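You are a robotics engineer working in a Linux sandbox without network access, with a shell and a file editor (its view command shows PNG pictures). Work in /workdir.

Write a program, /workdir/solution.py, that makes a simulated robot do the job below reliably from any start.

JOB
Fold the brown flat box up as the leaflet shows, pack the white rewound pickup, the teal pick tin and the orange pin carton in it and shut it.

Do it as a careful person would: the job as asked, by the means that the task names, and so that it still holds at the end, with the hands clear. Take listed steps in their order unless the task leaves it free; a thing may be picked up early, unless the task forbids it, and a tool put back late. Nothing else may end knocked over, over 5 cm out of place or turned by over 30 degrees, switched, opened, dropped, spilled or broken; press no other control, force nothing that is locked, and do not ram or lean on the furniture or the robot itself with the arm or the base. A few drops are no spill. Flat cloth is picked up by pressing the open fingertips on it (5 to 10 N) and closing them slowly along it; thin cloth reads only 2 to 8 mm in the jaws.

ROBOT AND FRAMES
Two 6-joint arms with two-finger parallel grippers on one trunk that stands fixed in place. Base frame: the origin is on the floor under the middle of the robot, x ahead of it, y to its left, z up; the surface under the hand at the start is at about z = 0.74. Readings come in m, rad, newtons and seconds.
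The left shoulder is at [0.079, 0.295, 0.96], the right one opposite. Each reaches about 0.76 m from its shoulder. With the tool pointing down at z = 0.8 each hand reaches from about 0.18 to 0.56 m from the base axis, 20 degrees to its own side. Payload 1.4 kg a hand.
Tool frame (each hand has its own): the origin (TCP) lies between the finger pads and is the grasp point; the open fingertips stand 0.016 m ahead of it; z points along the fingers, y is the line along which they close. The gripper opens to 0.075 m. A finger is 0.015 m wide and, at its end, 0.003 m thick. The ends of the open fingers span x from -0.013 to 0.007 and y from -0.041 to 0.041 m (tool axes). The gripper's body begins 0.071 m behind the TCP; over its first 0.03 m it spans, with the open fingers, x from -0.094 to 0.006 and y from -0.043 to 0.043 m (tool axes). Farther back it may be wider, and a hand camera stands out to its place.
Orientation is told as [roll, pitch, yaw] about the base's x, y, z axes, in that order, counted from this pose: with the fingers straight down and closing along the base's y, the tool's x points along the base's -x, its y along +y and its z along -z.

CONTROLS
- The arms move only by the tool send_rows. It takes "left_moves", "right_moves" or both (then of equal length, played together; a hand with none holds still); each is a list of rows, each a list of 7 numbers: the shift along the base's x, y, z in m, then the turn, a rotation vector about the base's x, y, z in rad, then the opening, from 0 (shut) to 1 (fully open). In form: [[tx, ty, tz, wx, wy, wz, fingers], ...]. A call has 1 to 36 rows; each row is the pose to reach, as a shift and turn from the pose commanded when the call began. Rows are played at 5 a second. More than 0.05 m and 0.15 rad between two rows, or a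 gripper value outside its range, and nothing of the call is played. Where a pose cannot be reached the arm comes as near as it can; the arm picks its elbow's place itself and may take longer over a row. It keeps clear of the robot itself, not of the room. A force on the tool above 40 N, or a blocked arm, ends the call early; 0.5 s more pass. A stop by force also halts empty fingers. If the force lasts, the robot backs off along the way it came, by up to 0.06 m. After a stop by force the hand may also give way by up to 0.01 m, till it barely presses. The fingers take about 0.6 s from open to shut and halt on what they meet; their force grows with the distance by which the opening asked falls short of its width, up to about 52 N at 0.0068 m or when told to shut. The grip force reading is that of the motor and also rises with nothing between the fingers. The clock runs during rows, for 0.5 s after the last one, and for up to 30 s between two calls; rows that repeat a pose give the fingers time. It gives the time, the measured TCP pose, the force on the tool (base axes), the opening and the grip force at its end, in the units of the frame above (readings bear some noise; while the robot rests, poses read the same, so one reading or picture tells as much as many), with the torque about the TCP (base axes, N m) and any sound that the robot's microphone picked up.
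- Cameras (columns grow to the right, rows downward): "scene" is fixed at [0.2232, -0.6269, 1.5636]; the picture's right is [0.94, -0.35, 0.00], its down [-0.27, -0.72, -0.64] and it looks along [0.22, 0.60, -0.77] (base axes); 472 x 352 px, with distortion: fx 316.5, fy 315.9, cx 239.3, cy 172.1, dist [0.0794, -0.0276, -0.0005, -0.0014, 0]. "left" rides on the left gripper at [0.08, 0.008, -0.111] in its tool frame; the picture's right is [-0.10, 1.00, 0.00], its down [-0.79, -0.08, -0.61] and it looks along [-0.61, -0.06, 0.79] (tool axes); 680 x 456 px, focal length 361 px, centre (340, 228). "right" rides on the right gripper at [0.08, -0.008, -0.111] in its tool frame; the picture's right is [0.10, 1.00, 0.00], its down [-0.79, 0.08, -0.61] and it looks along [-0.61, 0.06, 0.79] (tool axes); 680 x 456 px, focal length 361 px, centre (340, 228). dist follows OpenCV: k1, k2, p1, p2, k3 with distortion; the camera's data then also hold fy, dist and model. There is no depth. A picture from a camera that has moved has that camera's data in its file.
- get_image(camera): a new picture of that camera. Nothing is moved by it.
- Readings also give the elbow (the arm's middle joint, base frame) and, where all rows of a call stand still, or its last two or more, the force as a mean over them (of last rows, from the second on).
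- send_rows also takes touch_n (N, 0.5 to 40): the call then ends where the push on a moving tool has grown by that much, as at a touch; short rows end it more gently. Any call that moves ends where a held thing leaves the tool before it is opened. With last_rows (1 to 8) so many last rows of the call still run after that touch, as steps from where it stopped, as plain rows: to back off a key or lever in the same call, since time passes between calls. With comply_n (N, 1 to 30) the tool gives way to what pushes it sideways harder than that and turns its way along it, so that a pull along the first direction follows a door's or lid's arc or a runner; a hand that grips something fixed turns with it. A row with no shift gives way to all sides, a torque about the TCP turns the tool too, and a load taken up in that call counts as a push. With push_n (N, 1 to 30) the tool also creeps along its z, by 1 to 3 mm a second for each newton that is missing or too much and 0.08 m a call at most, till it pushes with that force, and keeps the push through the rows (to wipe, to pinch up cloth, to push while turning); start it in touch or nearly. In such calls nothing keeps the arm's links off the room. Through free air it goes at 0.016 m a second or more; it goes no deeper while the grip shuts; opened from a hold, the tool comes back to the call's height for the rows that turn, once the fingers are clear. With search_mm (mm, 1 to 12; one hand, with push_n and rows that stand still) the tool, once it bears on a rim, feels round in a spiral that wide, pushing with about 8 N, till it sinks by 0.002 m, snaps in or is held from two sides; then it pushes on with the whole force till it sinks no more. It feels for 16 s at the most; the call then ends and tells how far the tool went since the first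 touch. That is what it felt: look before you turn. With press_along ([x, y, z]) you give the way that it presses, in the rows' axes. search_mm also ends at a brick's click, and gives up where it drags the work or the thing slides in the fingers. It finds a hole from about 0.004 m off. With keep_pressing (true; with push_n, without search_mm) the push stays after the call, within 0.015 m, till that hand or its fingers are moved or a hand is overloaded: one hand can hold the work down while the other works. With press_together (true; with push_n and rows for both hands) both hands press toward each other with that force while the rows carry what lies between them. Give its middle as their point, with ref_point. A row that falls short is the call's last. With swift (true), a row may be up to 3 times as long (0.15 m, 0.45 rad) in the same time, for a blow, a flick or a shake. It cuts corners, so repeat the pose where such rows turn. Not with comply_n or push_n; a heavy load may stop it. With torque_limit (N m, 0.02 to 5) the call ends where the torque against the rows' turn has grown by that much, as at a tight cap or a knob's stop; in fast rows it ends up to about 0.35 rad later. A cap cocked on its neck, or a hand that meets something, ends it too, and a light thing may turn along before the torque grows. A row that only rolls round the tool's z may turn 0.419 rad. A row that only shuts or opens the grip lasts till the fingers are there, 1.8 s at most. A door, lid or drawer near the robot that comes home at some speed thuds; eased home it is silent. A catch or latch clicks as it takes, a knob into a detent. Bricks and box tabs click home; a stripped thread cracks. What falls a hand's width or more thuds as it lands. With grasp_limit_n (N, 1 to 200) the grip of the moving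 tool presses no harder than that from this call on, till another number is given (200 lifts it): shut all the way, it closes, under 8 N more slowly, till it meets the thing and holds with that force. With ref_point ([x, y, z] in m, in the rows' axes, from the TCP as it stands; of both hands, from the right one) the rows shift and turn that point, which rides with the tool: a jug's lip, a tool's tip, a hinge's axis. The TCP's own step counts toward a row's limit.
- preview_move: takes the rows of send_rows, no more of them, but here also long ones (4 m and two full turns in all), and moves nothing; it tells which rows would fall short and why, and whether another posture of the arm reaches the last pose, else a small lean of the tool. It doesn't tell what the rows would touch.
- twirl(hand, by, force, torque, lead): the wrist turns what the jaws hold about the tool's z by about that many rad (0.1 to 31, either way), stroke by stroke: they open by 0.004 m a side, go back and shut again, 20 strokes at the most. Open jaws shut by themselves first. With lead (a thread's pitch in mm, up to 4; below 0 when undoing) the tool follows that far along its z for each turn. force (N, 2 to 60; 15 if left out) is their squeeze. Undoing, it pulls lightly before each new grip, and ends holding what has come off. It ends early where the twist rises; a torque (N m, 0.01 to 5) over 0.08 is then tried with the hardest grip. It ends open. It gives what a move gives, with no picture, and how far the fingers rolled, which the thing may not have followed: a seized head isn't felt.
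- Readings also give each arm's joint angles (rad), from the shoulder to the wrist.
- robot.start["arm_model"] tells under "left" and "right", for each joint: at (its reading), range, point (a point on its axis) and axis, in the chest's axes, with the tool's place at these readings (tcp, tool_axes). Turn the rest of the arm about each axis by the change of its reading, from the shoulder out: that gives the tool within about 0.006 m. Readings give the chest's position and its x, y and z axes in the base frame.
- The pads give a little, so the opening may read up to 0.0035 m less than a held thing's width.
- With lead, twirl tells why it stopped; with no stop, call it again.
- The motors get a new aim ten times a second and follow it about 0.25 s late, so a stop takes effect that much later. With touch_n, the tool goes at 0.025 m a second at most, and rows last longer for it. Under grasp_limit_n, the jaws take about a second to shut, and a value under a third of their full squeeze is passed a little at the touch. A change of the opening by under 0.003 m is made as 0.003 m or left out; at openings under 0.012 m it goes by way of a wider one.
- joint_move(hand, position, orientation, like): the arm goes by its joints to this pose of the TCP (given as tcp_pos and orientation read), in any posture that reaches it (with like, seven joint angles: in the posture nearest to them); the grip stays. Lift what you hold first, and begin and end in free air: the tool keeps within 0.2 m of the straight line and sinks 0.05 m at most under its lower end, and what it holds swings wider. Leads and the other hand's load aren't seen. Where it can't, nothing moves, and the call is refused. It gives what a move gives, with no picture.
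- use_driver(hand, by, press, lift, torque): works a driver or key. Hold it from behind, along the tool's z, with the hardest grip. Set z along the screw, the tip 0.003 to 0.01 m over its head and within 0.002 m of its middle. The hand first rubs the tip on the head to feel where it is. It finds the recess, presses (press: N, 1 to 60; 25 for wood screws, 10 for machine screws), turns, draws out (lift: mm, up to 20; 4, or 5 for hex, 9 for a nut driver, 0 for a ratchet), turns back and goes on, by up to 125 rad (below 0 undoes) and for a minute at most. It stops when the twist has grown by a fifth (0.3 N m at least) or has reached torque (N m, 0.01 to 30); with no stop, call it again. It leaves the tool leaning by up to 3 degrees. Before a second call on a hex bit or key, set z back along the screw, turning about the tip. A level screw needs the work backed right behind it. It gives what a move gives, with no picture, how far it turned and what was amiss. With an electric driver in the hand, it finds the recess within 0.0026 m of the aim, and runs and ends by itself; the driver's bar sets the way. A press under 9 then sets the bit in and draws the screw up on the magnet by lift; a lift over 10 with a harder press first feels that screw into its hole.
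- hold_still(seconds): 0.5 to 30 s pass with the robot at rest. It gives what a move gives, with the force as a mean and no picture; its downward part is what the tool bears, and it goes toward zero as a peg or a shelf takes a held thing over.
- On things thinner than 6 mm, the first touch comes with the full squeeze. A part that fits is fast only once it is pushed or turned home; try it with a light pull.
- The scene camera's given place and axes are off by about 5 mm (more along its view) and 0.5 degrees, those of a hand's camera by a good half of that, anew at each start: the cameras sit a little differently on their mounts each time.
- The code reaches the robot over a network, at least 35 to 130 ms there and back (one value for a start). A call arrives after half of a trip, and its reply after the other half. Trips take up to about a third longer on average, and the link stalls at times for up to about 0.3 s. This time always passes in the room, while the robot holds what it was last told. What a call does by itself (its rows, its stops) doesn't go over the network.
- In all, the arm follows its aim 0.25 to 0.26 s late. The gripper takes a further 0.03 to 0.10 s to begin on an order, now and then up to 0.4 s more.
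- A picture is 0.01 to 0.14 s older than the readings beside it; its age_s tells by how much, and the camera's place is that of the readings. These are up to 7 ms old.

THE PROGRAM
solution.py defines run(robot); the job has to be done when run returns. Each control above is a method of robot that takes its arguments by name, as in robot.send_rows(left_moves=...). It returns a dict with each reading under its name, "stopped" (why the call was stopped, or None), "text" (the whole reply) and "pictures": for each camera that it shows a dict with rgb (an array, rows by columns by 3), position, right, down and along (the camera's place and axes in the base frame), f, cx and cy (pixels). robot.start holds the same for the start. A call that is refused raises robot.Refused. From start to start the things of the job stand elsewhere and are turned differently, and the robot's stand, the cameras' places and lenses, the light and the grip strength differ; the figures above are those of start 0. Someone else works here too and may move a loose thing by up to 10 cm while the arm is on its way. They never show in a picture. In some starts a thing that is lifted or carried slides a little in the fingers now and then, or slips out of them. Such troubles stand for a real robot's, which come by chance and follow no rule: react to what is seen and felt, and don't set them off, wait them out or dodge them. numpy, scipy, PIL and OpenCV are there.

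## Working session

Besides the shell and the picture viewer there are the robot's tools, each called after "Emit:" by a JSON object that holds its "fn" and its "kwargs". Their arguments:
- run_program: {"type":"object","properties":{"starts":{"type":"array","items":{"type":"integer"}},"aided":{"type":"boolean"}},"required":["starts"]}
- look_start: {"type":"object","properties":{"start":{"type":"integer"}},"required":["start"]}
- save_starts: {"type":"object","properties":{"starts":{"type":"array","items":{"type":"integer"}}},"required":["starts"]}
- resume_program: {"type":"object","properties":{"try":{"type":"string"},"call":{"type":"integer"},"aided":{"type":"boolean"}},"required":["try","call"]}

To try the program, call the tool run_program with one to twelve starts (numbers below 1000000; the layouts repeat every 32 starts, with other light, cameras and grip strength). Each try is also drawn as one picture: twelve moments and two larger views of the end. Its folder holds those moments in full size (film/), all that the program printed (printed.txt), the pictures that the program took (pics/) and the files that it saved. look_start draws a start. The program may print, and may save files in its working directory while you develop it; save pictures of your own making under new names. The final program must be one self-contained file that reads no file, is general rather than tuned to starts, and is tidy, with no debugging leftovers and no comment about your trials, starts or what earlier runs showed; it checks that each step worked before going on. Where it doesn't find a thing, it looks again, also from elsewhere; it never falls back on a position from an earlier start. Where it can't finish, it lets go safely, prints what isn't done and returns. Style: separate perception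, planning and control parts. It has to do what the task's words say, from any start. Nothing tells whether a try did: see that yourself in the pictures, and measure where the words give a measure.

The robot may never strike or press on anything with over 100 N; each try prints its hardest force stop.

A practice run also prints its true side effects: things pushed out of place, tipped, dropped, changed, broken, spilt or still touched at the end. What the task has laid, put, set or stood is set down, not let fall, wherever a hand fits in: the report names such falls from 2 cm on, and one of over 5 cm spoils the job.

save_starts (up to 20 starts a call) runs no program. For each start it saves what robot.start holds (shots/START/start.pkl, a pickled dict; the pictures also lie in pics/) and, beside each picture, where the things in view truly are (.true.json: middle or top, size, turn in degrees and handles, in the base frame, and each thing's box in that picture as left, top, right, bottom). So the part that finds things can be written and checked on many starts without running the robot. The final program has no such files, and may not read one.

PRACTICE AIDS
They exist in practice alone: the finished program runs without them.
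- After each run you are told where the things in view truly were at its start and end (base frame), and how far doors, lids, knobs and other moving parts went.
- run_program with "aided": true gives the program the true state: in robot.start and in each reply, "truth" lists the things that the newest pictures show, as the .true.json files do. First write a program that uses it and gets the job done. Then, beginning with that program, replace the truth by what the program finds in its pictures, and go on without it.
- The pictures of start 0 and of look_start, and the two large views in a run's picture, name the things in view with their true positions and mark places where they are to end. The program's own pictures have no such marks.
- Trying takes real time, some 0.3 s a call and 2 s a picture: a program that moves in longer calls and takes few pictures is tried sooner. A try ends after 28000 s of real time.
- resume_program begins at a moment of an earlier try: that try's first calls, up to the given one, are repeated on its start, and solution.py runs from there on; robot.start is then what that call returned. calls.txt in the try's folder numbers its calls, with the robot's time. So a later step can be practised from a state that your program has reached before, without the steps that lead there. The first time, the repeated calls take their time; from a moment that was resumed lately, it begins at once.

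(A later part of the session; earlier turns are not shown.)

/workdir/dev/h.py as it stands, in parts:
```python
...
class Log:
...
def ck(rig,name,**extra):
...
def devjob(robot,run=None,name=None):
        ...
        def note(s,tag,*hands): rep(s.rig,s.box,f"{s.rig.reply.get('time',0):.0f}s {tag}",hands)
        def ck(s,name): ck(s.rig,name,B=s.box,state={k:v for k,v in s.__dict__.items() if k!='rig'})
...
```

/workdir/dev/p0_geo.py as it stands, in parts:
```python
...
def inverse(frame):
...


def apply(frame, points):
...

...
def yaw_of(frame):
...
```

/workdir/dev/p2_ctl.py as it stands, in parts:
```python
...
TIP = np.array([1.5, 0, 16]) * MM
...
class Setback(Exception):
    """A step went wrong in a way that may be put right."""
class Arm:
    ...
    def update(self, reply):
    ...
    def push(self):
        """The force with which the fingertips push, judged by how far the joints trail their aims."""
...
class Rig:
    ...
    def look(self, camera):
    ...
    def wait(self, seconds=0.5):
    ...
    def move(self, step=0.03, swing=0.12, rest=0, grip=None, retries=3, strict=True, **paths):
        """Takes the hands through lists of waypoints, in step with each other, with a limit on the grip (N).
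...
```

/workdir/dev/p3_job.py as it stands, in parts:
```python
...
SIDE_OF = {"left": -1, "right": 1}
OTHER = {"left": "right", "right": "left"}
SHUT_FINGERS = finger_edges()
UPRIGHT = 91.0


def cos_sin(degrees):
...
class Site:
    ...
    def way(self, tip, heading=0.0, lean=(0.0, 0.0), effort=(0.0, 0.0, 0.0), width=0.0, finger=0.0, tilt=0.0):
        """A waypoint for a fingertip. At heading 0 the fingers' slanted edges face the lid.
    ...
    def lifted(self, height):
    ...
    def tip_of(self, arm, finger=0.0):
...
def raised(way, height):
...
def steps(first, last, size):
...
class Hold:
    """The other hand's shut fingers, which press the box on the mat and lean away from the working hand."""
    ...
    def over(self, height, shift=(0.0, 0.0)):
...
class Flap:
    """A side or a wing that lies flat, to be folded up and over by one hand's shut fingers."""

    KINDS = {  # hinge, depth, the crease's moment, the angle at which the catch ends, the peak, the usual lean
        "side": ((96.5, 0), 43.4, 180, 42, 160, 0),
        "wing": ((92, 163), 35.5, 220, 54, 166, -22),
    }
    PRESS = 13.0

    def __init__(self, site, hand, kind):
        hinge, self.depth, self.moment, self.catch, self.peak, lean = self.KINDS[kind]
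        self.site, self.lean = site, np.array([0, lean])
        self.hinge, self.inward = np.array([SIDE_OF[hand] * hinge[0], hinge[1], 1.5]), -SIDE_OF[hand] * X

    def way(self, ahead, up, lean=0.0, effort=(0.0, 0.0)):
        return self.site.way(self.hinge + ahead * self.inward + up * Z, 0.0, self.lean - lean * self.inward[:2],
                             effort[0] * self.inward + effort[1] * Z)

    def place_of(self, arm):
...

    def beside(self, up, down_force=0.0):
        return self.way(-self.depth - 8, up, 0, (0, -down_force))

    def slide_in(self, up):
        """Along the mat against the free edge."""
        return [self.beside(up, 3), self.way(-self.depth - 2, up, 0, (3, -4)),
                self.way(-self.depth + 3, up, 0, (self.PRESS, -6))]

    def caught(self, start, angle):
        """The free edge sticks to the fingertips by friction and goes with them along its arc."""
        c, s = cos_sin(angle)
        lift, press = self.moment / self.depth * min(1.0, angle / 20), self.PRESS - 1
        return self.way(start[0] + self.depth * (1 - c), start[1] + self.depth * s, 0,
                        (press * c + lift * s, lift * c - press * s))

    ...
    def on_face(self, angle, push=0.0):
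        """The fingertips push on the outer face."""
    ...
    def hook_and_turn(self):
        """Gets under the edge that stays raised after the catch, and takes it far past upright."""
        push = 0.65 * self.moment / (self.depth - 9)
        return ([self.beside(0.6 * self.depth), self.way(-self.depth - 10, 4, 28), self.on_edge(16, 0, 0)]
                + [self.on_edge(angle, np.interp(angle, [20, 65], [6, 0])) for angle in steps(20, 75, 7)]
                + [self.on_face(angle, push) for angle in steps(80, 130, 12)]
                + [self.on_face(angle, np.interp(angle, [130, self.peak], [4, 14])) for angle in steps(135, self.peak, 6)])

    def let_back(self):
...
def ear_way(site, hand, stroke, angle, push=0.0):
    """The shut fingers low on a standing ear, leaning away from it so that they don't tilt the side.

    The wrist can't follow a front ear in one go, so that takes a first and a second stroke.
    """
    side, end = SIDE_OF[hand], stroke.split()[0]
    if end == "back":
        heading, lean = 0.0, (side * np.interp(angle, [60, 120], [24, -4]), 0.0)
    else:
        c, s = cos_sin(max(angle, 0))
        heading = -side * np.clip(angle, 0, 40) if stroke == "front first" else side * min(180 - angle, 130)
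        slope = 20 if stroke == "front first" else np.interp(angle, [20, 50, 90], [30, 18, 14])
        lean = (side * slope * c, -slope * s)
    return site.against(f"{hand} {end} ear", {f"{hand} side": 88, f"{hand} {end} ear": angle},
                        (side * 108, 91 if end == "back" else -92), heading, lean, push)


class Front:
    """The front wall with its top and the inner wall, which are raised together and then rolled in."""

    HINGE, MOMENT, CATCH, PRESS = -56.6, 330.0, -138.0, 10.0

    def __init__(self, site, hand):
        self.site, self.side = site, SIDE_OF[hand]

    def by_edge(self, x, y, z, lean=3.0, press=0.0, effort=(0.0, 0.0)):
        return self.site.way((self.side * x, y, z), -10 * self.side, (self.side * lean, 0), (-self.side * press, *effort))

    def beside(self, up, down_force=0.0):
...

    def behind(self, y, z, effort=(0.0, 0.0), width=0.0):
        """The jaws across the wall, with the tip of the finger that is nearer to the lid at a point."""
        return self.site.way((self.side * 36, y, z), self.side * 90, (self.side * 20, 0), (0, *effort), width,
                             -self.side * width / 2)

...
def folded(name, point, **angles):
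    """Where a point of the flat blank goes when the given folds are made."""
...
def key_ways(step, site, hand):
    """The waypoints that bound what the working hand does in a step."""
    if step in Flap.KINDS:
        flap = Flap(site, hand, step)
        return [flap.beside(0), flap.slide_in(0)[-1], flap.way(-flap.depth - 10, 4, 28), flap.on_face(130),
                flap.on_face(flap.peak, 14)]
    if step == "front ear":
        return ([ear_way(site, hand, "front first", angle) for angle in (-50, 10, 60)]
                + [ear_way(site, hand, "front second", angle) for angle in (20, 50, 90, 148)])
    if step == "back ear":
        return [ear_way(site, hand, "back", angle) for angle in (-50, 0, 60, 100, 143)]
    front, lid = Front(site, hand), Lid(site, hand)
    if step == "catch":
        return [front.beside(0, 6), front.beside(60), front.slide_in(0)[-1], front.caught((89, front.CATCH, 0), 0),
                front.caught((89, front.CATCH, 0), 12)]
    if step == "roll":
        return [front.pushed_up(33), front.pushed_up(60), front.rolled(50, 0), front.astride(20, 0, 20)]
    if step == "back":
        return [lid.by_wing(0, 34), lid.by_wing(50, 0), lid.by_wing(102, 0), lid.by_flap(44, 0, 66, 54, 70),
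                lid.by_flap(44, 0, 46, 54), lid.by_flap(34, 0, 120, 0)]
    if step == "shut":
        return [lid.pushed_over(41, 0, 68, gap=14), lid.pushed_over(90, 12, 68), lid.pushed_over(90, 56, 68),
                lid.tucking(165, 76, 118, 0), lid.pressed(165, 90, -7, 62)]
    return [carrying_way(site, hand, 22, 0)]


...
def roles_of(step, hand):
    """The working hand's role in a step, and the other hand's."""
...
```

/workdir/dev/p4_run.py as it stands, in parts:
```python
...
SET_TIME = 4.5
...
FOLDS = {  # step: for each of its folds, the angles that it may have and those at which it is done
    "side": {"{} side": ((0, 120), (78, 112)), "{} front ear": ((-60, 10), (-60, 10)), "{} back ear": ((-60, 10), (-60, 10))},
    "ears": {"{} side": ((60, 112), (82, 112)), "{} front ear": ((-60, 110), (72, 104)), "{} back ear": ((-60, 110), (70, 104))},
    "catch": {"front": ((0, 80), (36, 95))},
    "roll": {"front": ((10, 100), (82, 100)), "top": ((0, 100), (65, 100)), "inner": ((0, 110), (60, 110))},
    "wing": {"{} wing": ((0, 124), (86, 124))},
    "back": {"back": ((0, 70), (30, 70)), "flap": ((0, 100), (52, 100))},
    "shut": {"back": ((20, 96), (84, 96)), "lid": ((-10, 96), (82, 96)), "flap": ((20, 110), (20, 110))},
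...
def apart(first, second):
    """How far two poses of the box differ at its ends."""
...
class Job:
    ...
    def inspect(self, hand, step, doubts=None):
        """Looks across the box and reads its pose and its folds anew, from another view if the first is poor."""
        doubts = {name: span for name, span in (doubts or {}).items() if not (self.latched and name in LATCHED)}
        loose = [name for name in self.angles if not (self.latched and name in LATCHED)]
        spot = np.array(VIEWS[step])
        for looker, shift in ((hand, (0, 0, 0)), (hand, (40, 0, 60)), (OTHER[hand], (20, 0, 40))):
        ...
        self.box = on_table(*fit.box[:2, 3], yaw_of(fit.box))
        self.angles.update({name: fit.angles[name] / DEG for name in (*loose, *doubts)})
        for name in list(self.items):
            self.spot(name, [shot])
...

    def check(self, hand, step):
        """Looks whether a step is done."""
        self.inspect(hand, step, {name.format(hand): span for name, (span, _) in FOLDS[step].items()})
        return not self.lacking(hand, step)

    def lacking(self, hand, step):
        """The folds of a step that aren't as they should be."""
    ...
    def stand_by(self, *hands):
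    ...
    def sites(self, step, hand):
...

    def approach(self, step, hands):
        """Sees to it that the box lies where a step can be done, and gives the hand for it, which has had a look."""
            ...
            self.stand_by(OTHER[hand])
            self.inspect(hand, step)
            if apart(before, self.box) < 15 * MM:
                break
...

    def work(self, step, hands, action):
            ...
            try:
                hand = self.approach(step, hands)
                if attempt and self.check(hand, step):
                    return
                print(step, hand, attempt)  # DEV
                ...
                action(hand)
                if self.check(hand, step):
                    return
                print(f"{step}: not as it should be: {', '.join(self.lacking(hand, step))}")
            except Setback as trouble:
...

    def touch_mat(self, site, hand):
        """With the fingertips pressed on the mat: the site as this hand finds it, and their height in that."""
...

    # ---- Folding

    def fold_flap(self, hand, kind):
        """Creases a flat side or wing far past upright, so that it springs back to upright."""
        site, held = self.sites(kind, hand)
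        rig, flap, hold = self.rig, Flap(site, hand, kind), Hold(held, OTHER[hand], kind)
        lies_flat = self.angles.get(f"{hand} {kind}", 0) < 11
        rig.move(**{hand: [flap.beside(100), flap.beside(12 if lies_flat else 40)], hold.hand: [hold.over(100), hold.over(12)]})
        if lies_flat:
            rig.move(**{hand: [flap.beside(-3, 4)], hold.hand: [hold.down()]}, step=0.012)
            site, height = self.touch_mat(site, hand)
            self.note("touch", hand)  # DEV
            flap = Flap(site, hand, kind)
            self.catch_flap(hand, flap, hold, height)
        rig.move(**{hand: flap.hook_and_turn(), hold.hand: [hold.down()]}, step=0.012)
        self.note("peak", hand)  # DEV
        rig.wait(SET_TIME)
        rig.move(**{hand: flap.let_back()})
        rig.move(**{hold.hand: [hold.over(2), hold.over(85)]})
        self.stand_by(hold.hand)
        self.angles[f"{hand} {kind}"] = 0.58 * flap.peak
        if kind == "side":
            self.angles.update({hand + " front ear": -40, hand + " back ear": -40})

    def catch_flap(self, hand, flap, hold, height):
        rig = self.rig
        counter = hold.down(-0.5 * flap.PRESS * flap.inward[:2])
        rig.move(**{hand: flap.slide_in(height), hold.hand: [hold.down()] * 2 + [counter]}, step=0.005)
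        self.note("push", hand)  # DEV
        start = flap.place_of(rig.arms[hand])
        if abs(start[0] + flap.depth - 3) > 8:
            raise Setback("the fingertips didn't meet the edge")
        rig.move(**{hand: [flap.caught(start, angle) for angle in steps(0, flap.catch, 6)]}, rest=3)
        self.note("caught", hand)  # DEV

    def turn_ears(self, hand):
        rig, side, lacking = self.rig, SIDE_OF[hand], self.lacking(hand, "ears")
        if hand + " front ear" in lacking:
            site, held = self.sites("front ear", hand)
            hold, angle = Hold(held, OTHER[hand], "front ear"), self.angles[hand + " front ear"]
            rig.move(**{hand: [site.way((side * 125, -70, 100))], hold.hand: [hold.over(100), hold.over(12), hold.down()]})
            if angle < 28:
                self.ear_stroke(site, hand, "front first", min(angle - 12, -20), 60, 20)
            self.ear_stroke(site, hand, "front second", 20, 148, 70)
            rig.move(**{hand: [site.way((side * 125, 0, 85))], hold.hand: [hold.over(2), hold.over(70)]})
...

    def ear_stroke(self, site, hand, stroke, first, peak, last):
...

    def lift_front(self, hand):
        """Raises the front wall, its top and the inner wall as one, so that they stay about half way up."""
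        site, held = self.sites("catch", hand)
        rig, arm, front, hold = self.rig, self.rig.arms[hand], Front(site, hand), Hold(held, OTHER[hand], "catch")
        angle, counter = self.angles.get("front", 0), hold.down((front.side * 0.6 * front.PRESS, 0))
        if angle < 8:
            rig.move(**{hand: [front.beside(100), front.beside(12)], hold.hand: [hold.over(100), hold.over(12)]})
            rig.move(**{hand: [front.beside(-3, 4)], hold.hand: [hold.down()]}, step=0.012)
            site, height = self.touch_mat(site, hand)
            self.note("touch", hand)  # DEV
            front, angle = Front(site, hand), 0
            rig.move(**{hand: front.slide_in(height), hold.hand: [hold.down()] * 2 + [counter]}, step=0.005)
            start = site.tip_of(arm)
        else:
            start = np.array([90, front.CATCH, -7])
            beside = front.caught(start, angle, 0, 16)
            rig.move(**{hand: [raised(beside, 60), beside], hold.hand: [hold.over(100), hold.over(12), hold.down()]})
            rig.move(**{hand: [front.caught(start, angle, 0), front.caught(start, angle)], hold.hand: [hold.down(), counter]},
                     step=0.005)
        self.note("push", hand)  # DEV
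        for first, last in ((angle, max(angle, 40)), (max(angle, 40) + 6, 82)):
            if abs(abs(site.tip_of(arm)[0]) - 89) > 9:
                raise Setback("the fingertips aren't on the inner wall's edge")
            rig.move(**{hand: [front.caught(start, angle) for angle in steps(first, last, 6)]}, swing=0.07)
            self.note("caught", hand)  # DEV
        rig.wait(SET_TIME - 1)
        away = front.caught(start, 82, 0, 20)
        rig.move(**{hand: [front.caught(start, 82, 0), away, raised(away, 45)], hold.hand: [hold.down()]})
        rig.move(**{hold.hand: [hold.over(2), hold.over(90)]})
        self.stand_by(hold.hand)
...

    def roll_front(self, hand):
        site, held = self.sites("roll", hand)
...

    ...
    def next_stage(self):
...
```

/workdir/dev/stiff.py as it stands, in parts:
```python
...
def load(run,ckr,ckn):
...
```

```bash
cd /workdir/dev; python - <<'E'
p='p3_job.py'; s=open(p).read()
s=s.replace('"wing": ((92, 163), 35.5','"wing": ((92, 166), 35.5')
s=s.replace('''    def beside(self, up, down_force=0.0):
        return self.way(-self.depth - 8, up, 0, (0, -down_force))

    def slide_in(self, up):
        """Along the mat against the free edge."""
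        return [self.beside(up, 3), self.way(-self.depth - 2, up, 0, (3, -4)),
                self.way(-self.depth + 3, up, 0, (self.PRESS, -6))]
''','''    def gap(self, arm):
        """How far the fingertips are short of where they would be if they pressed on the flat panel's edge."""
        return 3.5 - self.depth - self.place_of(arm)[0]

    def sliding(self, gap, up, press=0.0, down=0.0):
        """The upright fingers beside the flat panel's edge."""
        return self.way(3.5 - self.depth - gap, up, 0, (press, -down))
''')
s=s.replace("return ([self.beside(0.6 * self.depth), self.way(","return ([self.sliding(11, 0.6 * self.depth), self.way(")
s=s.replace('''    PRESS = 13.0

''','''
''')
s=s.replace("lift, press = self.moment / self.depth * min(1.0, angle / 20), self.PRESS - 1","lift, press = self.moment / self.depth * min(1.0, angle / 20), EDGE_PRESS - 1")
s=s.replace("UPRIGHT = 91.0\n","UPRIGHT = 91.0\nEDGE_PRESS = 13.0\n")
a=s.index("    HINGE, MOMENT, CATCH, PRESS"); b=s.index("    def behind(self")
s=s[:a]+'''    HINGE, MOMENT = -56.6, 330.0
    EDGE = np.array([89.5, -138.0])

    def __init__(self, site, hand):
        self.site, self.side = site, SIDE_OF[hand]
        self.inward = -self.side * X

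    def by_edge(self, gap, y, z, press, lift=(0.0, 0.0), heading=-8.0, lean=0.0):
        return self.site.way((self.side * (self.EDGE[0] + gap), y, z), self.side * heading, (self.side * lean, 0),
                             (-self.side * press, *lift))

    def gap(self, arm):
        """How far the fingertips are short of where they would be if they pressed on the inner wall's side edge."""
        return self.side * self.site.tip_of(arm)[0] - self.EDGE[0]

    def sliding(self, gap, up, press=0.0, down=0.0):
        """The upright fingers beside the inner wall's side edge."""
        return self.by_edge(gap, self.EDGE[1], up, press, (0, -down))

    def caught(self, start, angle, press=EDGE_PRESS, away=0.0):
        """That edge sticks to the fingers by friction and goes with them along its arc."""
        (c, s), radius = cos_sin(angle), self.HINGE - start[1]
        lift = self.MOMENT / radius * min(1.0, angle / 20) * (press > 0)
        return self.by_edge(abs(start[0]) - self.EDGE[0] + away, self.HINGE - radius * c, start[2] + radius * s, press,
                            (lift * s, lift * c))

    def hooked(self, angle, press=8.0, away=0.0):
        """The raised edge rests on the leaning fingers, well above their tips."""
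        (c, s), radius = cos_sin(angle), 70
        lift = self.MOMENT / radius * np.interp(angle, [14, 35], [0, 1]) * (press > 0)
        return self.by_edge(away, self.HINGE - radius * c - 14, radius * s - 11, press, (lift * s, lift * c), 0, 25)

'''+s[b:]
s=s.replace('''        return [flap.beside(0), flap.slide_in(0)[-1], flap.way(-flap.depth - 10, 4, 28), flap.on_face(130),
                flap.on_face(flap.peak, 14)]''','''        return [flap.sliding(11, -4), flap.sliding(0, 0, EDGE_PRESS, 5), flap.way(-flap.depth - 10, 4, 28),
                flap.on_face(130), flap.on_face(flap.peak, 14)]''')
s=s.replace('''        return [front.beside(0, 6), front.beside(60), front.slide_in(0)[-1], front.caught((89, front.CATCH, 0), 0),
                front.caught((89, front.CATCH, 0), 12)]''','''        return [front.sliding(11, -4), front.sliding(11, 60), front.sliding(0, 0, EDGE_PRESS, 5),
                front.hooked(13, 0, 16), front.hooked(13), front.hooked(84)]''')
s=s.replace('''[ear_way(site, hand, "front first", angle) for angle in (-50, 10, 60)]''','''[ear_way(site, hand, "front first", angle) for angle in (-54, 10, 72)]''')
s=s.replace('''for angle in (20, 50, 90, 148)]''','''for angle in (2, 50, 90, 148)]''')
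s=s.replace("np.interp(angle, [20, 50, 90], [30, 18, 14])","np.interp(angle, [2, 20, 50, 90], [35, 30, 18, 14])")
open(p,'w').write(s)

p='p4_run.py'; s=open(p).read()
a=s.index("    def touch_mat"); b=s.index("    def turn_ears")
s=s[:a]+'''    # ---- Folding

    def meet_edge(self, hand, panel, hold):
        """Sets the fingertips on the mat beside a flat panel and slides them against its edge.

        The panel's site takes on the height at which this hand finds the mat.
        """
        rig, arm = self.rig, self.rig.arms[hand]
        rig.move(**{hand: [panel.sliding(11, 100), panel.sliding(11, 12)], hold.hand: [hold.over(100), hold.over(12)]})
        rig.move(**{hand: [panel.sliding(11, -4)], hold.hand: [hold.down()]}, step=0.008)
        self.note("touch", hand)  # DEV
        height = panel.site.tip_of(arm)[2]
        if height > 7:
            raise Setback("the fingertips came down on something")
        if apply(arm.tool, TIP)[0] > self.table.edge + 4 * MM:
            panel.site, height = panel.site.lifted(height), 0.0
        counter = hold.down(-0.5 * EDGE_PRESS * panel.inward[:2])
        rig.move(**{hand: [panel.sliding(11, height, 0, 2), panel.sliding(5, height, 3, 3),
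                           panel.sliding(0, height, EDGE_PRESS, 5)], hold.hand: [hold.down()] * 2 + [counter]}, step=0.005)
        self.note("push", hand)  # DEV
        for down in (2, -1, -4):
            if panel.gap(arm) > 3:
                rig.move(**{hand: [panel.sliding(0, height, EDGE_PRESS, down)]})
                self.note("eased", hand)  # DEV
        if abs(panel.gap(arm)) > 7:
            raise Setback("the fingertips didn't meet the edge")

    def fold_flap(self, hand, kind):
        """Creases a flat side or wing far past upright, so that it springs back to upright."""
        site, held = self.sites(kind, hand)
        rig, flap, hold = self.rig, Flap(site, hand, kind), Hold(held, OTHER[hand], kind)
        if self.angles.get(f"{hand} {kind}", 0) < 11:
            self.meet_edge(hand, flap, hold)
            start = flap.place_of(rig.arms[hand])
            rig.move(**{hand: [flap.caught(start, angle) for angle in steps(0, flap.catch, 6)]}, rest=3)
            self.note("caught", hand)  # DEV
        else:
            rig.move(**{hand: [flap.sliding(11, 100), flap.sliding(11, 40)], hold.hand: [hold.over(100), hold.over(12)]})
        rig.move(**{hand: flap.hook_and_turn(), hold.hand: [hold.down()]}, step=0.012)
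        self.note("peak", hand)  # DEV
        rig.wait(SET_TIME)
        rig.move(**{hand: flap.let_back()})
        rig.move(**{hold.hand: [hold.over(2), hold.over(85)]})
        self.stand_by(hold.hand)
        self.angles[f"{hand} {kind}"] = 0.58 * flap.peak
        if kind == "side":
            self.angles.update({hand + " front ear": -42, hand + " back ear": -42})

'''+s[b:]
s=s.replace('''            if angle < 28:
                self.ear_stroke(site, hand, "front first", min(angle - 12, -20), 60, 20)
            self.ear_stroke(site, hand, "front second", 20, 148, 70)''','''            if angle < 14:
                self.ear_stroke(site, hand, "front first", angle - 12, 72, 10)
            self.ear_stroke(site, hand, "front second", max(angle - 12, 2), 148, 70)''')
a=s.index("    def lift_front"); b=s.index("    def roll_front")
s=s[:a]+'''    def lift_front(self, hand):
        """Raises the front wall, its top and the inner wall as one, so that they stay about half way up."""
        site, held = self.sites("catch", hand)
        rig, arm, front, hold = self.rig, self.rig.arms[hand], Front(site, hand), Hold(held, OTHER[hand], "catch")
        first = max(self.angles.get("front", 0), 13)
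        if self.angles.get("front", 0) < 9:
            self.meet_edge(hand, front, hold)
            start = front.site.tip_of(arm)
            rig.move(**{hand: [front.caught(start, angle) for angle in steps(0, 36, 4)]}, rest=3)
            self.note("caught", hand)  # DEV
            rig.move(**{hand: [front.caught(start, 36, 0), front.caught(start, 36, 0, 16)], hold.hand: [hold.down()]})
        else:
            rig.move(**{hand: [raised(front.hooked(first, 0, 16), 70)], hold.hand: [hold.over(100), hold.over(12), hold.down()]})
        rig.move(**{hand: [front.hooked(first, 0, 16), front.hooked(first, 0, 3), front.hooked(first)],
                    hold.hand: [hold.down()] * 2 + [hold.down(-4 * front.inward[:2])]}, step=0.015)
        self.note("hooked", hand)  # DEV
        if abs(front.gap(arm)) > 10:
            raise Setback("the fingers didn't meet the inner wall's edge")
        rig.move(**{hand: [front.hooked(angle) for angle in steps(first + 6, 86, 6)]})
        self.note("up", hand)  # DEV
        rig.wait(SET_TIME - 1)
        away = front.hooked(50, 0, 20)
        rig.move(**{hand: [front.hooked(angle, 5) for angle in (74, 62, 50)] + [front.hooked(50, 0), away, raised(away, 65)],
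                    hold.hand: [hold.down()]})
        rig.move(**{hold.hand: [hold.over(2), hold.over(90)]})
        self.stand_by(hold.hand)
        self.angles["front"] = 46

'''+s[b:]
s=s.replace("for name in (*loose, *doubts)})\n        for name in list(self.items)","for name in doubts})\n        for name in list(self.items)")
s=s.replace('''    def approach(self, step, hands):''','''    def approach(self, step, hands, in_doubt):''')
s=s.replace('''            self.inspect(hand, step)
            if apart(''','''            self.inspect(hand, step, self.doubts(hand, step) if in_doubt else {})
            if apart(''')
s=s.replace('''    def check(self, hand, step):
        """Looks whether a step is done."""
        self.inspect(hand, step, {name.format(hand): span for name, (span, _) in FOLDS[step].items()})
        return not self.lacking(hand, step)
''','''    def doubts(self, hand, step):
        """The folds that a step works on, with the angles that they may have."""
        return {name.format(hand): span for name, (span, _) in FOLDS[step].items()}
''')
s=s.replace('''                hand = self.approach(step, hands)
                if attempt and self.check(hand, step):
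                    return''','''                hand = self.approach(step, hands, in_doubt=attempt > 0)
                if attempt and not self.lacking(hand, step):
                    return''')
s=s.replace('''                if self.check(hand, step):
                    return
''','''                self.inspect(hand, step, self.doubts(hand, step))
                if not self.lacking(hand, step):
                    return
''')
s=s.replace('''"back": {"back": ((0, 70), (30, 70)), "flap"''','''"back": {"back": ((0, 70), (30, 70)), "lid": ((-12, 16), (-20, 30)), "flap"''')
open(p,'w').write(s)
E
cd ..; cat > solution.py <<'E'
import sys; sys.path.insert(0,'/workdir/dev')
from h import *
@main
def run(robot):
    j=devjob(robot,'059_start23','catch6_0')
    j.angles.update({'left side':92,'right side':92})
    j.lift_front('left'); j.inspect('left','catch',j.doubts('left','catch')); j.stages.pop(0); j.ck('s5')
    while j.stages: j.next_stage()
    j.stand_by(*HANDS)
    print('DONE')
E
```

```text
(no output)
```

Emit:
{"fn": "resume_program", "kwargs": {"try": "059_start23", "call": 112, "aided": true}}

```text
start 23: the program ran to its end; ended at 351 s after 6 calls; force stops 1, the hardest at 46 N; side effects: flat box is still touched; picture: runs/060_start23/film.png
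truly, at the start (base frame, m): brown flat box middle [0.388, -0.02, 0.741], turned -92.0 degrees; white rewound pickup middle [0.276, 0.185, 0.749], turned 19.0 degrees; brown flat box inside top [0.39, -0.02, 0.743], turned -92.0 degrees; teal pick tin middle [0.32, -0.238, 0.748], turned 25.0 degrees; orange pin carton middle [0.537, -0.254, 0.748], turned -43.0 degrees; brown flat box left front ear middle [0.311, 0.1, 0.741], turned to -0.0 degrees (shut 90.0, open 0.0); brown flat box inner wall middle [0.261, -0.016, 0.741], turned to -0.0 degrees (shut 90.0, open 0.0); brown flat box wall top middle [0.285, -0.017, 0.741], turned to -0.0 degrees (shut 90.0, open 0.0); brown flat box front wall middle [0.31, -0.018, 0.741], turned to -0.0 degrees (shut 90.0, open 0.0); brown flat box left side middle [0.392, 0.098, 0.741], turned to 0.0 degrees (shut 90.0, open 0.0); brown flat box right front ear middle [0.304, -0.136, 0.741], turned to -0.0 degrees (shut 90.0, open 0.0); brown flat box right side middle [0.384, -0.138, 0.741], turned to 0.0 degrees (shut 90.0, open 0.0); brown flat box left back ear middle [0.469, 0.095, 0.741], turned to 0.0 degrees (shut 90.0, open 0.0); brown flat box back wall middle [0.466, -0.023, 0.741], turned to -0.0 degrees (shut 90.0, open 0.0); brown flat box right back ear middle [0.462, -0.14, 0.741], turned to 0.0 degrees (shut 90.0, open 0.0); small valve middle [0.358, -0.379, 0.778], turned -90.0 degrees
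truly, at the end (base frame, m): brown flat box middle [0.387, -0.022, 0.741], turned -89.0 degrees; white rewound pickup middle [0.276, 0.185, 0.749], turned 19.0 degrees; brown flat box inside top [0.389, -0.022, 0.743], turned -89.0 degrees; teal pick tin middle [0.32, -0.238, 0.748], turned 25.0 degrees; orange pin carton middle [0.537, -0.254, 0.748], turned -43.0 degrees; brown flat box right side middle [0.389, -0.118, 0.763], turned to 92.1 degrees (shut 90.0, open 0.0); brown flat box right back ear middle [0.443, -0.092, 0.762], turned to 87.2 degrees (shut 90.0, open 0.0); brown flat box right front ear middle [0.334, -0.092, 0.762], turned to 87.9 degrees (shut 90.0, open 0.0); brown flat box left front ear middle [0.331, 0.046, 0.762], turned to 86.8 degrees (shut 90.0, open 0.0); brown flat box back wall middle [0.466, -0.02, 0.741], turned to 0.2 degrees (shut 90.0, open 0.0); brown flat box inner wall middle [0.26, -0.024, 0.742], turned to 0.4 degrees (shut 90.0, open 0.0); brown flat box wall top middle [0.284, -0.024, 0.742], turned to 0.4 degrees (shut 90.0, open 0.0); brown flat box front wall middle [0.309, -0.024, 0.742], turned to 0.4 degrees (shut 90.0, open 0.0); brown flat box left back ear middle [0.442, 0.051, 0.762], turned to 82.9 degrees (shut 90.0, open 0.0); brown flat box left side middle [0.385, 0.074, 0.763], turned to 91.7 degrees (shut 90.0, open 0.0); brown flat box lid middle [0.539, -0.019, 0.742], turned to 0.1 degrees (shut 90.0, open 0.0)
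truly, parts that move: brown flat box left front ear turns from 90 (shut) to 0 (open) degrees: -0 at the start, -77.8 to 150.8 on the way, 86.8 at the end; brown flat box inner wall turns from 90 (shut) to 0 (open) degrees: -0 at the start, -0 to 3 on the way, 0.4 at the end; brown flat box wall top turns from 90 (shut) to 0 (open) degrees: -0 at the start, -0 to 1.7 on the way, 0.4 at the end; brown flat box front wall turns from 90 (shut) to 0 (open) degrees: -0 at the start, -6.7 to 0.4 on the way, 0.4 at the end; brown flat box left side turns from 90 (shut) to 0 (open) degrees: 0 at the start, 0 to 160.5 on the way, 91.7 at the end; brown flat box right front ear turns from 90 (shut) to 0 (open) degrees: -0 at the start, -77.8 to 152.5 on the way, 87.9 at the end; brown flat box right side turns from 90 (shut) to 0 (open) degrees: 0 at the start, 0 to 160.5 on the way, 92.1 at the end; brown flat box left back ear turns from 90 (shut) to 0 (open) degrees: 0 at the start, -77.7 to 145.4 on the way, 82.9 at the end
GIVEUP the fingers didn't meet the inner wall's edge
```

```bash
cd /workdir; cut -c1-200 runs/060_start23/log.txt | sed -E 's/LS=.*rbe=[0-9]+//'; cd dev; python - <<'E'
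from h import *
import pickle
d=pickle.load(open('/workdir/runs/059_start23/ck_catch6_0.pkl','rb')); B=d['extra']['B']
A=d['arms']['left']
print(B[:2,3]*1000,yaw_of(B)/DEG, d['extra']['state']['table'].edge)
for n,k,o in pickle.load(open('/workdir/runs/060_start23/log.pkl','rb'))[1:]:
    A.update(o); T=inverse(B)@A.tool
    print(n,len(k.get('left_moves',[])),apply(T,TIP)*1000,'z',T[:3,2]*57.3,'F',A.force@B[:3,:3], [t['centre'] for t in o.get('truth',[]) if t['name']=='brown flat box'])
from p3_job import *
print([r.site({h:a.chain for h,a in d['arms'].items()},B).ease for r in roles_of('catch','left')])
E
```

```text
[114] 342s touch:  IW=1 box[389, -22, 741] -91 t0 |l tip[-99.8, -137.8, 1.1] P[1.6, -1.8, -10.1] w0
[115] 344s push:  IW=1 box[389, -22, 741] -90 t0 |l tip[-87.0, -137.2, 2.8] P[13.8, -0.8, -11.3] w0
[116] 348s caught:  box[387, -22, 741] -89 t0 |l tip[-38.9, -101.9, 59.5] P[1.1, 0.1, -2.0] w0
[118] 351s hooked:  box[387, -22, 741] -89 t0 |l tip[-71.7, -132.0, 14.4] P[2.6, -0.1, -2.4] w0
GIVEUP the fingers didn't meet the inner wall's edge
[386.1 -17.4] -89.52177919717607 0.20800000000000002
send_rows 18 [-100.  -136.6   12.1] z [ -0.   -8.3 -56.7] F [-1.1 -1.5  2.3] [[0.389, -0.022, 0.741]]
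send_rows 6 [ -99.8 -137.8    1.1] z [  0.2  -8.6 -56.6] F [-1.   0.8 13.3] [[0.389, -0.022, 0.741]]
send_rows 7 [ -87.  -137.2    2.8] z [  0.4  -8.7 -56.6] F [-10.3  -3.2   1. ] [[0.389, -0.022, 0.741]]
send_rows 14 [ -38.9 -101.9   59.5] z [ 11.5  -5.7 -55.8] F [ 0.3 -0.6 -1.2] [[0.387, -0.022, 0.741]]
send_rows 5 [-103.7 -121.6   49.4] z [  0.3  -8.7 -56.6] F [ 1.8  2.1 -1.2] [[0.387, -0.022, 0.741]]
send_rows 7 [ -71.7 -132.    14.4] z [ 28.5  -7.6 -49.1] F [ 1.1 -0.1 -2.2] [[0.387, -0.022, 0.741]]
[array([0., 8.]), array([0., 0.])]
```

```bash
cd /workdir; cat > solution.py <<'E'
import sys; sys.path.insert(0,'/workdir/dev')
from h import *
from p3_job import *
@main
def run(robot):
    j=devjob(robot,'059_start23','catch6_0'); rig=j.rig; hand='left'; arm=rig.arms[hand]
    site,held=j.sites('catch',hand); front,hold=Front(site,hand),Hold(held,'right','catch')
    def pr(tag):
        f=robot.truth; b=f['']; print(tag,[f[k]['now'] for k in ('front wall','wall top','inner wall')],(np.array(b['centre'])*1000).round(),b['yaw'],'tip',site.tip_of(arm),'P',arm.push@j.box[:3,:3],'F',arm.force@j.box[:3,:3])
    rig.move(left=[front.sliding(11,100),front.sliding(11,12)],right=[hold.over(100),hold.over(12)])
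    rig.move(left=[front.sliding(11,-4)],right=[hold.down()],step=.008); pr('touch')
    h=site.tip_of(arm)[2]; counter=hold.down(-6.5*front.inward[:2])
    for g,p,d in ((11,0,4),(5,4,5),(2,7,6),(0,10,7),(0,13,8)):
        rig.move(left=[front.sliding(g,h,p,d)],right=[counter],step=.005); pr(f'slide {g,p,d}')
    rig.look('left'); start=site.tip_of(arm)
    for d in (4,0):
        rig.move(left=[front.sliding(0,h,13,d)]); pr(f'ease {d}')
    for a in (1,2,3,4,6,8,11,14,18,24):
        rig.move(left=[front.caught(start,a)]); pr(f'arc {a}')
        if abs(front.gap(arm))>15: break
E
```

```text
(no output)
```

Emit:
{"fn": "resume_program", "kwargs": {"try": "059_start23", "call": 112, "aided": true}}

```text
start 23: the program ran to its end; ended at 356 s after 20 calls; force stops 0; side effects: flat box is still touched; picture: runs/061_start23/film.png
truly, at the start (base frame, m): brown flat box middle [0.388, -0.02, 0.741], turned -92.0 degrees; white rewound pickup middle [0.276, 0.185, 0.749], turned 19.0 degrees; brown flat box inside top [0.39, -0.02, 0.743], turned -92.0 degrees; teal pick tin middle [0.32, -0.238, 0.748], turned 25.0 degrees; orange pin carton middle [0.537, -0.254, 0.748], turned -43.0 degrees; brown flat box left front ear middle [0.311, 0.1, 0.741], turned to -0.0 degrees (shut 90.0, open 0.0); brown flat box inner wall middle [0.261, -0.016, 0.741], turned to -0.0 degrees (shut 90.0, open 0.0); brown flat box wall top middle [0.285, -0.017, 0.741], turned to -0.0 degrees (shut 90.0, open 0.0); brown flat box front wall middle [0.31, -0.018, 0.741], turned to -0.0 degrees (shut 90.0, open 0.0); brown flat box left side middle [0.392, 0.098, 0.741], turned to 0.0 degrees (shut 90.0, open 0.0); brown flat box right front ear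 middle [0.304, -0.136, 0.741], turned to -0.0 degrees (shut 90.0, open 0.0); brown flat box right side middle [0.384, -0.138, 0.741], turned to 0.0 degrees (shut 90.0, open 0.0); brown flat box left back ear middle [0.469, 0.095, 0.741], turned to 0.0 degrees (shut 90.0, open 0.0); brown flat box back wall middle [0.466, -0.023, 0.741], turned to -0.0 degrees (shut 90.0, open 0.0); brown flat box right back ear middle [0.462, -0.14, 0.741], turned to 0.0 degrees (shut 90.0, open 0.0); small valve middle [0.358, -0.379, 0.778], turned -90.0 degrees
truly, at the end (base frame, m): brown flat box middle [0.387, -0.022, 0.741], turned -89.0 degrees; white rewound pickup middle [0.276, 0.185, 0.749], turned 19.0 degrees; brown flat box inside top [0.389, -0.022, 0.743], turned -89.0 degrees; orange pin carton middle [0.537, -0.254, 0.748], turned -43.0 degrees; brown flat box right side middle [0.39, -0.118, 0.763], turned to 92.1 degrees (shut 90.0, open 0.0); brown flat box right back ear middle [0.443, -0.092, 0.762], turned to 87.2 degrees (shut 90.0, open 0.0); brown flat box left front ear middle [0.331, 0.045, 0.762], turned to 86.8 degrees (shut 90.0, open 0.0); brown flat box right front ear middle [0.335, -0.092, 0.762], turned to 87.9 degrees (shut 90.0, open 0.0); brown flat box wall top middle [0.284, -0.024, 0.742], turned to 0.0 degrees (shut 90.0, open 0.0); brown flat box inner wall middle [0.26, -0.025, 0.742], turned to 0.3 degrees (shut 90.0, open 0.0); brown flat box front wall middle [0.309, -0.024, 0.742], turned to 0.2 degrees (shut 90.0, open 0.0); brown flat box back wall middle [0.466, -0.02, 0.741], turned to 0.2 degrees (shut 90.0, open 0.0); brown flat box left side middle [0.385, 0.074, 0.763], turned to 91.6 degrees (shut 90.0, open 0.0); brown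 flat box left back ear middle [0.442, 0.051, 0.762], turned to 82.9 degrees (shut 90.0, open 0.0); brown flat box lid middle [0.539, -0.018, 0.742], turned to 0.1 degrees (shut 90.0, open 0.0); brown flat box right lid wing middle [0.544, -0.126, 0.742], turned to 0.5 degrees (shut 90.0, open 0.0)
truly, parts that move: brown flat box left front ear turns from 90 (shut) to 0 (open) degrees: -0 at the start, -0 to 86.8 on the way, 86.8 at the end; brown flat box inner wall turns from 90 (shut) to 0 (open) degrees: -0 at the start, -0 to 4.2 on the way, 0.3 at the end; brown flat box wall top turns from 90 (shut) to 0 (open) degrees: -0 at the start, -0 to 5.8 on the way, 0 at the end; brown flat box front wall turns from 90 (shut) to 0 (open) degrees: -0 at the start, -0 to 15.7 on the way, 0.2 at the end; brown flat box left side turns from 90 (shut) to 0 (open) degrees: 0 at the start, 0 to 92 on the way, 91.6 at the end; brown flat box right front ear turns from 90 (shut) to 0 (open) degrees: -0 at the start, -0 to 87.9 on the way, 87.9 at the end; brown flat box right side turns from 90 (shut) to 0 (open) degrees: 0 at the start, 0 to 92.1 on the way, 92.1 at the end; brown flat box left back ear turns from 90 (shut) to 0 (open) degrees: 0 at the start, 0 to 82.9 on the way, 82.9 at the end
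arc 24 [0.2, 0.0, 0.3] [387. -22. 741.] -89.0 tip [ -46.4 -113.9   43.7] P [ 3.   0.  -2.7] F [-0.4  0.4 -1.8]
```

```bash
cd /workdir; cat runs/061_start23/log.txt; ls runs/061_start23/pics | tail -2
```

```text
touch [0.1, -0.0, 1.2] [389. -22. 741.] -91.0 tip [-100.2 -137.9    1.4] P [  1.9  -1.9 -11.3] F [-2.3  1.6 14. ]
slide (11, 0, 4) [0.1, -0.0, 1.2] [389. -22. 741.] -91.0 tip [-100.9 -137.4    1.6] P [ 0.3 -0.3 -7.4] F [-0.  -0.3  9.7]
slide (5, 4, 5) [0.1, -0.0, 1.2] [389. -22. 741.] -91.0 tip [ -98.2 -137.     1.8] P [ 4.9 -0.7 -9.4] F [-4.5  1.2  9.1]
slide (2, 7, 6) [0.2, -0.0, 1.1] [389. -22. 741.] -91.0 tip [ -90.7 -136.1    2.1] P [ 7.3 -0.7 -9.6] F [-9.7 -3.1  6.4]
slide (0, 10, 7) [0.2, 0.0, 1.0] [389. -22. 741.] -91.0 tip [ -89.6 -135.8    2.1] P [ 10.9  -1.  -11.9] F [-12.6  -2.    6.5]
slide (0, 13, 8) [0.2, 0.0, 0.8] [389. -22. 741.] -91.0 tip [ -88.3 -135.1    2.1] P [ 13.7  -1.1 -12.9] F [-9.9  5.3  5.7]
ease 4 [0.3, 0.1, 0.7] [389. -22. 741.] -90.0 tip [ -88.  -135.8    2.8] P [ 14.   -1.2 -10. ] F [-11.9  -0.9   1.6]
ease 0 [1.5, 0.1, 0.1] [389. -22. 741.] -90.0 tip [ -86.6 -137.1    4.6] P [14.  -1.1 -8.5] F [-9.   1.2 -2.6]
arc 1 [3.0, 0.1, 0.1] [388. -22. 741.] -90.0 tip [ -86.7 -136.6    6.2] P [13.7 -0.3 -6. ] F [-12.4  -3.5  -0.7]
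arc 2 [3.3, 0.2, 0.1] [388. -22. 741.] -90.0 tip [ -86.  -136.9    7. ] P [13.5  0.  -5.1] F [-12.   -2.7  -2.1]
arc 3 [4.2, 0.3, 0.1] [388. -22. 741.] -90.0 tip [ -85.9 -136.9    8.1] P [13.4  0.1 -4.6] F [-10.4  -2.6  -3.5]
arc 4 [5.9, 0.4, 0.1] [388. -22. 741.] -89.0 tip [ -85.7 -137.1   11.1] P [13.7 -0.2 -6.4] F [-9.   1.2 -5.4]
arc 6 [7.4, 0.9, 0.1] [388. -22. 741.] -89.0 tip [ -85.9 -136.9   13.6] P [13.7 -0.1 -6.1] F [-11.1  -1.4  -3.3]
arc 8 [9.1, 1.7, 0.5] [388. -22. 741.] -89.0 tip [ -85.6 -136.5   16.7] P [13.8 -0.1 -6.3] F [-10.6  -1.7  -3.1]
arc 11 [11.1, 2.8, 1.5] [388. -22. 741.] -89.0 tip [ -85.  -136.2   21.3] P [13.8  0.1 -5.9] F [-10.6  -1.6  -2.8]
arc 14 [13.9, 4.4, 2.8] [388. -22. 741.] -89.0 tip [ -84.9 -134.9   27. ] P [14.1 -0.1 -7.8] F [-7.2  2.6 -4.8]
arc 18 [15.7, 5.8, 4.2] [387. -22. 741.] -89.0 tip [ -84.3 -133.4   31.5] P [13.8  0.6 -5.6] F [-12.   -1.5  -6.9]
arc 24 [0.2, 0.0, 0.3] [387. -22. 741.] -89.0 tip [ -46.4 -113.9   43.7] P [ 3.   0.  -2.7] F [-0.4  0.4 -1.8]
155_left.json
155_left.png
```

```bash
cd /workdir; cat > solution.py <<'E'
import sys; sys.path.insert(0,'/workdir/dev')
from h import *
from p3_job import *
@main
def run(robot):
    j=devjob(robot,'059_start23','catch6_0'); rig=j.rig; hand='left'; arm=rig.arms[hand]
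    j.angles.update({'left side':92,'right side':92})
    for lean,head,press in ((0,-4,9),(6,-4,9),(11,-4,9),(16,-4,9),(11,4,9),(11,-12,9),(11,-4,14)):
        site,held=j.sites('catch',hand); hold=Hold(held,'right','catch')
        def way(g,y,z,p,l=(0,0)): return site.way((-(89.5+g),y,z),-head,(-lean,0),(p,*l))
        def pr(tag,z0=0):
            f=robot.truth; a=[f[k]['now'] for k in ('front wall','wall top','inner wall')]; t=site.tip_of(arm)
            hgt=folded('inner',(0,-138,1.5),front=a[0],top=a[1],inner=a[2])[2]-1.5
            print(' ',tag,a,f['']['yaw'],'tip',t,'slip',round(t[2]-z0-hgt,1),'F',arm.force@j.box[:3,:3])
        print(lean,head,press)
        rig.move(left=[way(11,-138,100,0),way(11,-138,12,0)],right=[hold.over(100),hold.over(12)])
        rig.move(left=[way(11,-138,-4,0)],right=[hold.down()],step=.008)
        h=site.tip_of(arm)[2]; counter=hold.down((-.5*press,0))
        rig.move(left=[way(11,-138,h,0,(0,-3)),way(5,-138,h,4,(0,-4)),way(0,-138,h,press,(0,-3-.3*press))],right=[counter],step=.005); pr('push',h)
        z0=site.tip_of(arm)[2]
        for aa in ((0,4),(8,12),(15,)):
            rig.move(left=[way(0,-56.6-81*np.cos(a*DEG),z0+81*np.sin(a*DEG),press,(0,a/5-.3*press)) for a in aa]); pr(f'arc {aa[-1]}',z0)
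            if abs(site.tip_of(arm)[0])<75: break
        rig.move(left=[way(0,-138,z0+8,press*.6),way(5,-138,z0+8,0),way(14,-138,z0+8,0),way(14,-138,100,0)],right=[hold.down(),hold.down(),hold.over(2),hold.over(90)])
        j.stand_by('right'); j.inspect('left','catch')
E
```

```text
(no output)
```

Emit:
{"fn": "resume_program", "kwargs": {"try": "059_start23", "call": 112, "aided": true}}

```text
start 23: the program ran to its end; ended at 384 s after 23 calls; force stops 1, the hardest at 40 N; side effects: flat box is still touched; picture: runs/062_start23/film.png
truly, at the start (base frame, m): brown flat box middle [0.388, -0.02, 0.741], turned -92.0 degrees; white rewound pickup middle [0.276, 0.185, 0.749], turned 19.0 degrees; brown flat box inside top [0.39, -0.02, 0.743], turned -92.0 degrees; teal pick tin middle [0.32, -0.238, 0.748], turned 25.0 degrees; orange pin carton middle [0.537, -0.254, 0.748], turned -43.0 degrees; brown flat box left front ear middle [0.311, 0.1, 0.741], turned to -0.0 degrees (shut 90.0, open 0.0); brown flat box inner wall middle [0.261, -0.016, 0.741], turned to -0.0 degrees (shut 90.0, open 0.0); brown flat box wall top middle [0.285, -0.017, 0.741], turned to -0.0 degrees (shut 90.0, open 0.0); brown flat box front wall middle [0.31, -0.018, 0.741], turned to -0.0 degrees (shut 90.0, open 0.0); brown flat box left side middle [0.392, 0.098, 0.741], turned to 0.0 degrees (shut 90.0, open 0.0); brown flat box right front ear middle [0.304, -0.136, 0.741], turned to -0.0 degrees (shut 90.0, open 0.0); brown flat box right side middle [0.384, -0.138, 0.741], turned to 0.0 degrees (shut 90.0, open 0.0); brown flat box left back ear middle [0.469, 0.095, 0.741], turned to 0.0 degrees (shut 90.0, open 0.0); brown flat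 box back wall middle [0.466, -0.023, 0.741], turned to -0.0 degrees (shut 90.0, open 0.0); brown flat box right back ear middle [0.462, -0.14, 0.741], turned to 0.0 degrees (shut 90.0, open 0.0); small valve middle [0.358, -0.379, 0.778], turned -90.0 degrees
truly, at the end (base frame, m): brown flat box middle [0.388, -0.021, 0.741], turned -90.0 degrees; white rewound pickup middle [0.276, 0.185, 0.749], turned 19.0 degrees; brown flat box inside top [0.39, -0.021, 0.743], turned -90.0 degrees; teal pick tin middle [0.32, -0.238, 0.748], turned 25.0 degrees; orange pin carton middle [0.537, -0.254, 0.748], turned -43.0 degrees; brown flat box right side middle [0.388, -0.116, 0.763], turned to 92.1 degrees (shut 90.0, open 0.0); brown flat box right back ear middle [0.442, -0.092, 0.762], turned to 87.2 degrees (shut 90.0, open 0.0); brown flat box right front ear middle [0.334, -0.089, 0.762], turned to 87.9 degrees (shut 90.0, open 0.0); brown flat box back wall middle [0.467, -0.021, 0.741], turned to 0.0 degrees (shut 90.0, open 0.0); brown flat box left front ear middle [0.334, 0.048, 0.762], turned to 86.8 degrees (shut 90.0, open 0.0); brown flat box front wall middle [0.31, -0.02, 0.742], turned to 0.1 degrees (shut 90.0, open 0.0); brown flat box inner wall middle [0.261, -0.02, 0.743], turned to 1.1 degrees (shut 90.0, open 0.0); brown flat box wall top middle [0.285, -0.02, 0.742], turned to 1.0 degrees (shut 90.0, open 0.0); brown flat box left back ear middle [0.445, 0.051, 0.762], turned to 82.9 degrees (shut 90.0, open 0.0); brown flat box left side middle [0.389, 0.075, 0.763], turned to 91.8 degrees (shut 90.0, open 0.0); brown flat box lid middle [0.54, -0.021, 0.742], turned to 0.1 degrees (shut 90.0, open 0.0)
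truly, parts that move: brown flat box left front ear turns from 90 (shut) to 0 (open) degrees: -0 at the start, -0 to 86.8 on the way, 86.8 at the end; brown flat box inner wall turns from 90 (shut) to 0 (open) degrees: -0 at the start, -0.1 to 2.5 on the way, 1.1 at the end; brown flat box wall top turns from 90 (shut) to 0 (open) degrees: -0 at the start, -0 to 3.9 on the way, 1 at the end; brown flat box front wall turns from 90 (shut) to 0 (open) degrees: -0 at the start, -0 to 12.3 on the way, 0.1 at the end; brown flat box left side turns from 90 (shut) to 0 (open) degrees: 0 at the start, 0 to 92 on the way, 91.8 at the end; brown flat box right front ear turns from 90 (shut) to 0 (open) degrees: -0 at the start, -0 to 87.9 on the way, 87.9 at the end; brown flat box right side turns from 90 (shut) to 0 (open) degrees: 0 at the start, 0 to 92.1 on the way, 92.1 at the end; brown flat box left back ear turns from 90 (shut) to 0 (open) degrees: 0 at the start, 0 to 82.9 on the way, 82.9 at the end
GIVEUP stopped in row 2 (right hand): the force on the tool passed its limit at 40 N (the readings are from after the stop); the commanded pose is now
```

```bash
cd /workdir; grep -v fit runs/062_start23/log.txt
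```

```text
0 -4 9
  push [-0.0, 0.3, 1.2] -91.0 tip [ -89.4 -135.9    2.4] slip 0.2 F [-4.9  3.1  3.9]
  arc 4 [3.7, 0.3, -0.1] -91.0 tip [ -89.3 -135.6    7.3] slip -0.4 F [-6.  -1.9 -4.2]
  arc 12 [10.0, 2.5, 1.2] -90.0 tip [ -89.  -134.5   19. ] slip 0.3 F [-9.6  0.9 -3.3]
  arc 15 [12.3, 3.9, 2.5] -90.0 tip [ -89.  -133.6   23.7] slip 0.1 F [-9.2 -2.8 -2.2]
6 -4 9
  push [0.5, 0.9, 0.9] -90.0 tip [ -90.3 -137.7    2.4] slip -0.9 F [-10.1  -1.    7.6]
  arc 4 [3.9, 0.7, -0.0] -90.0 tip [ -89.7 -137.4    7.5] slip -0.9 F [-8.1  1.2 -2.7]
  arc 12 [10.7, 2.6, 1.3] -90.0 tip [ -90.  -135.6   19.2] slip -0.7 F [-8.  -0.9 -3.8]
  arc 15 [-0.0, 1.0, 1.1] -90.0 tip [ -69.4 -128.8   27.3] slip 23.6 F [ 0.5  1.2 -1.9]
11 -4 9
GIVEUP stopped in row 2 (right hand): the force on the tool passed its limit at 40 N (the readings are from after the stop); the commanded pose is now the measured one
```

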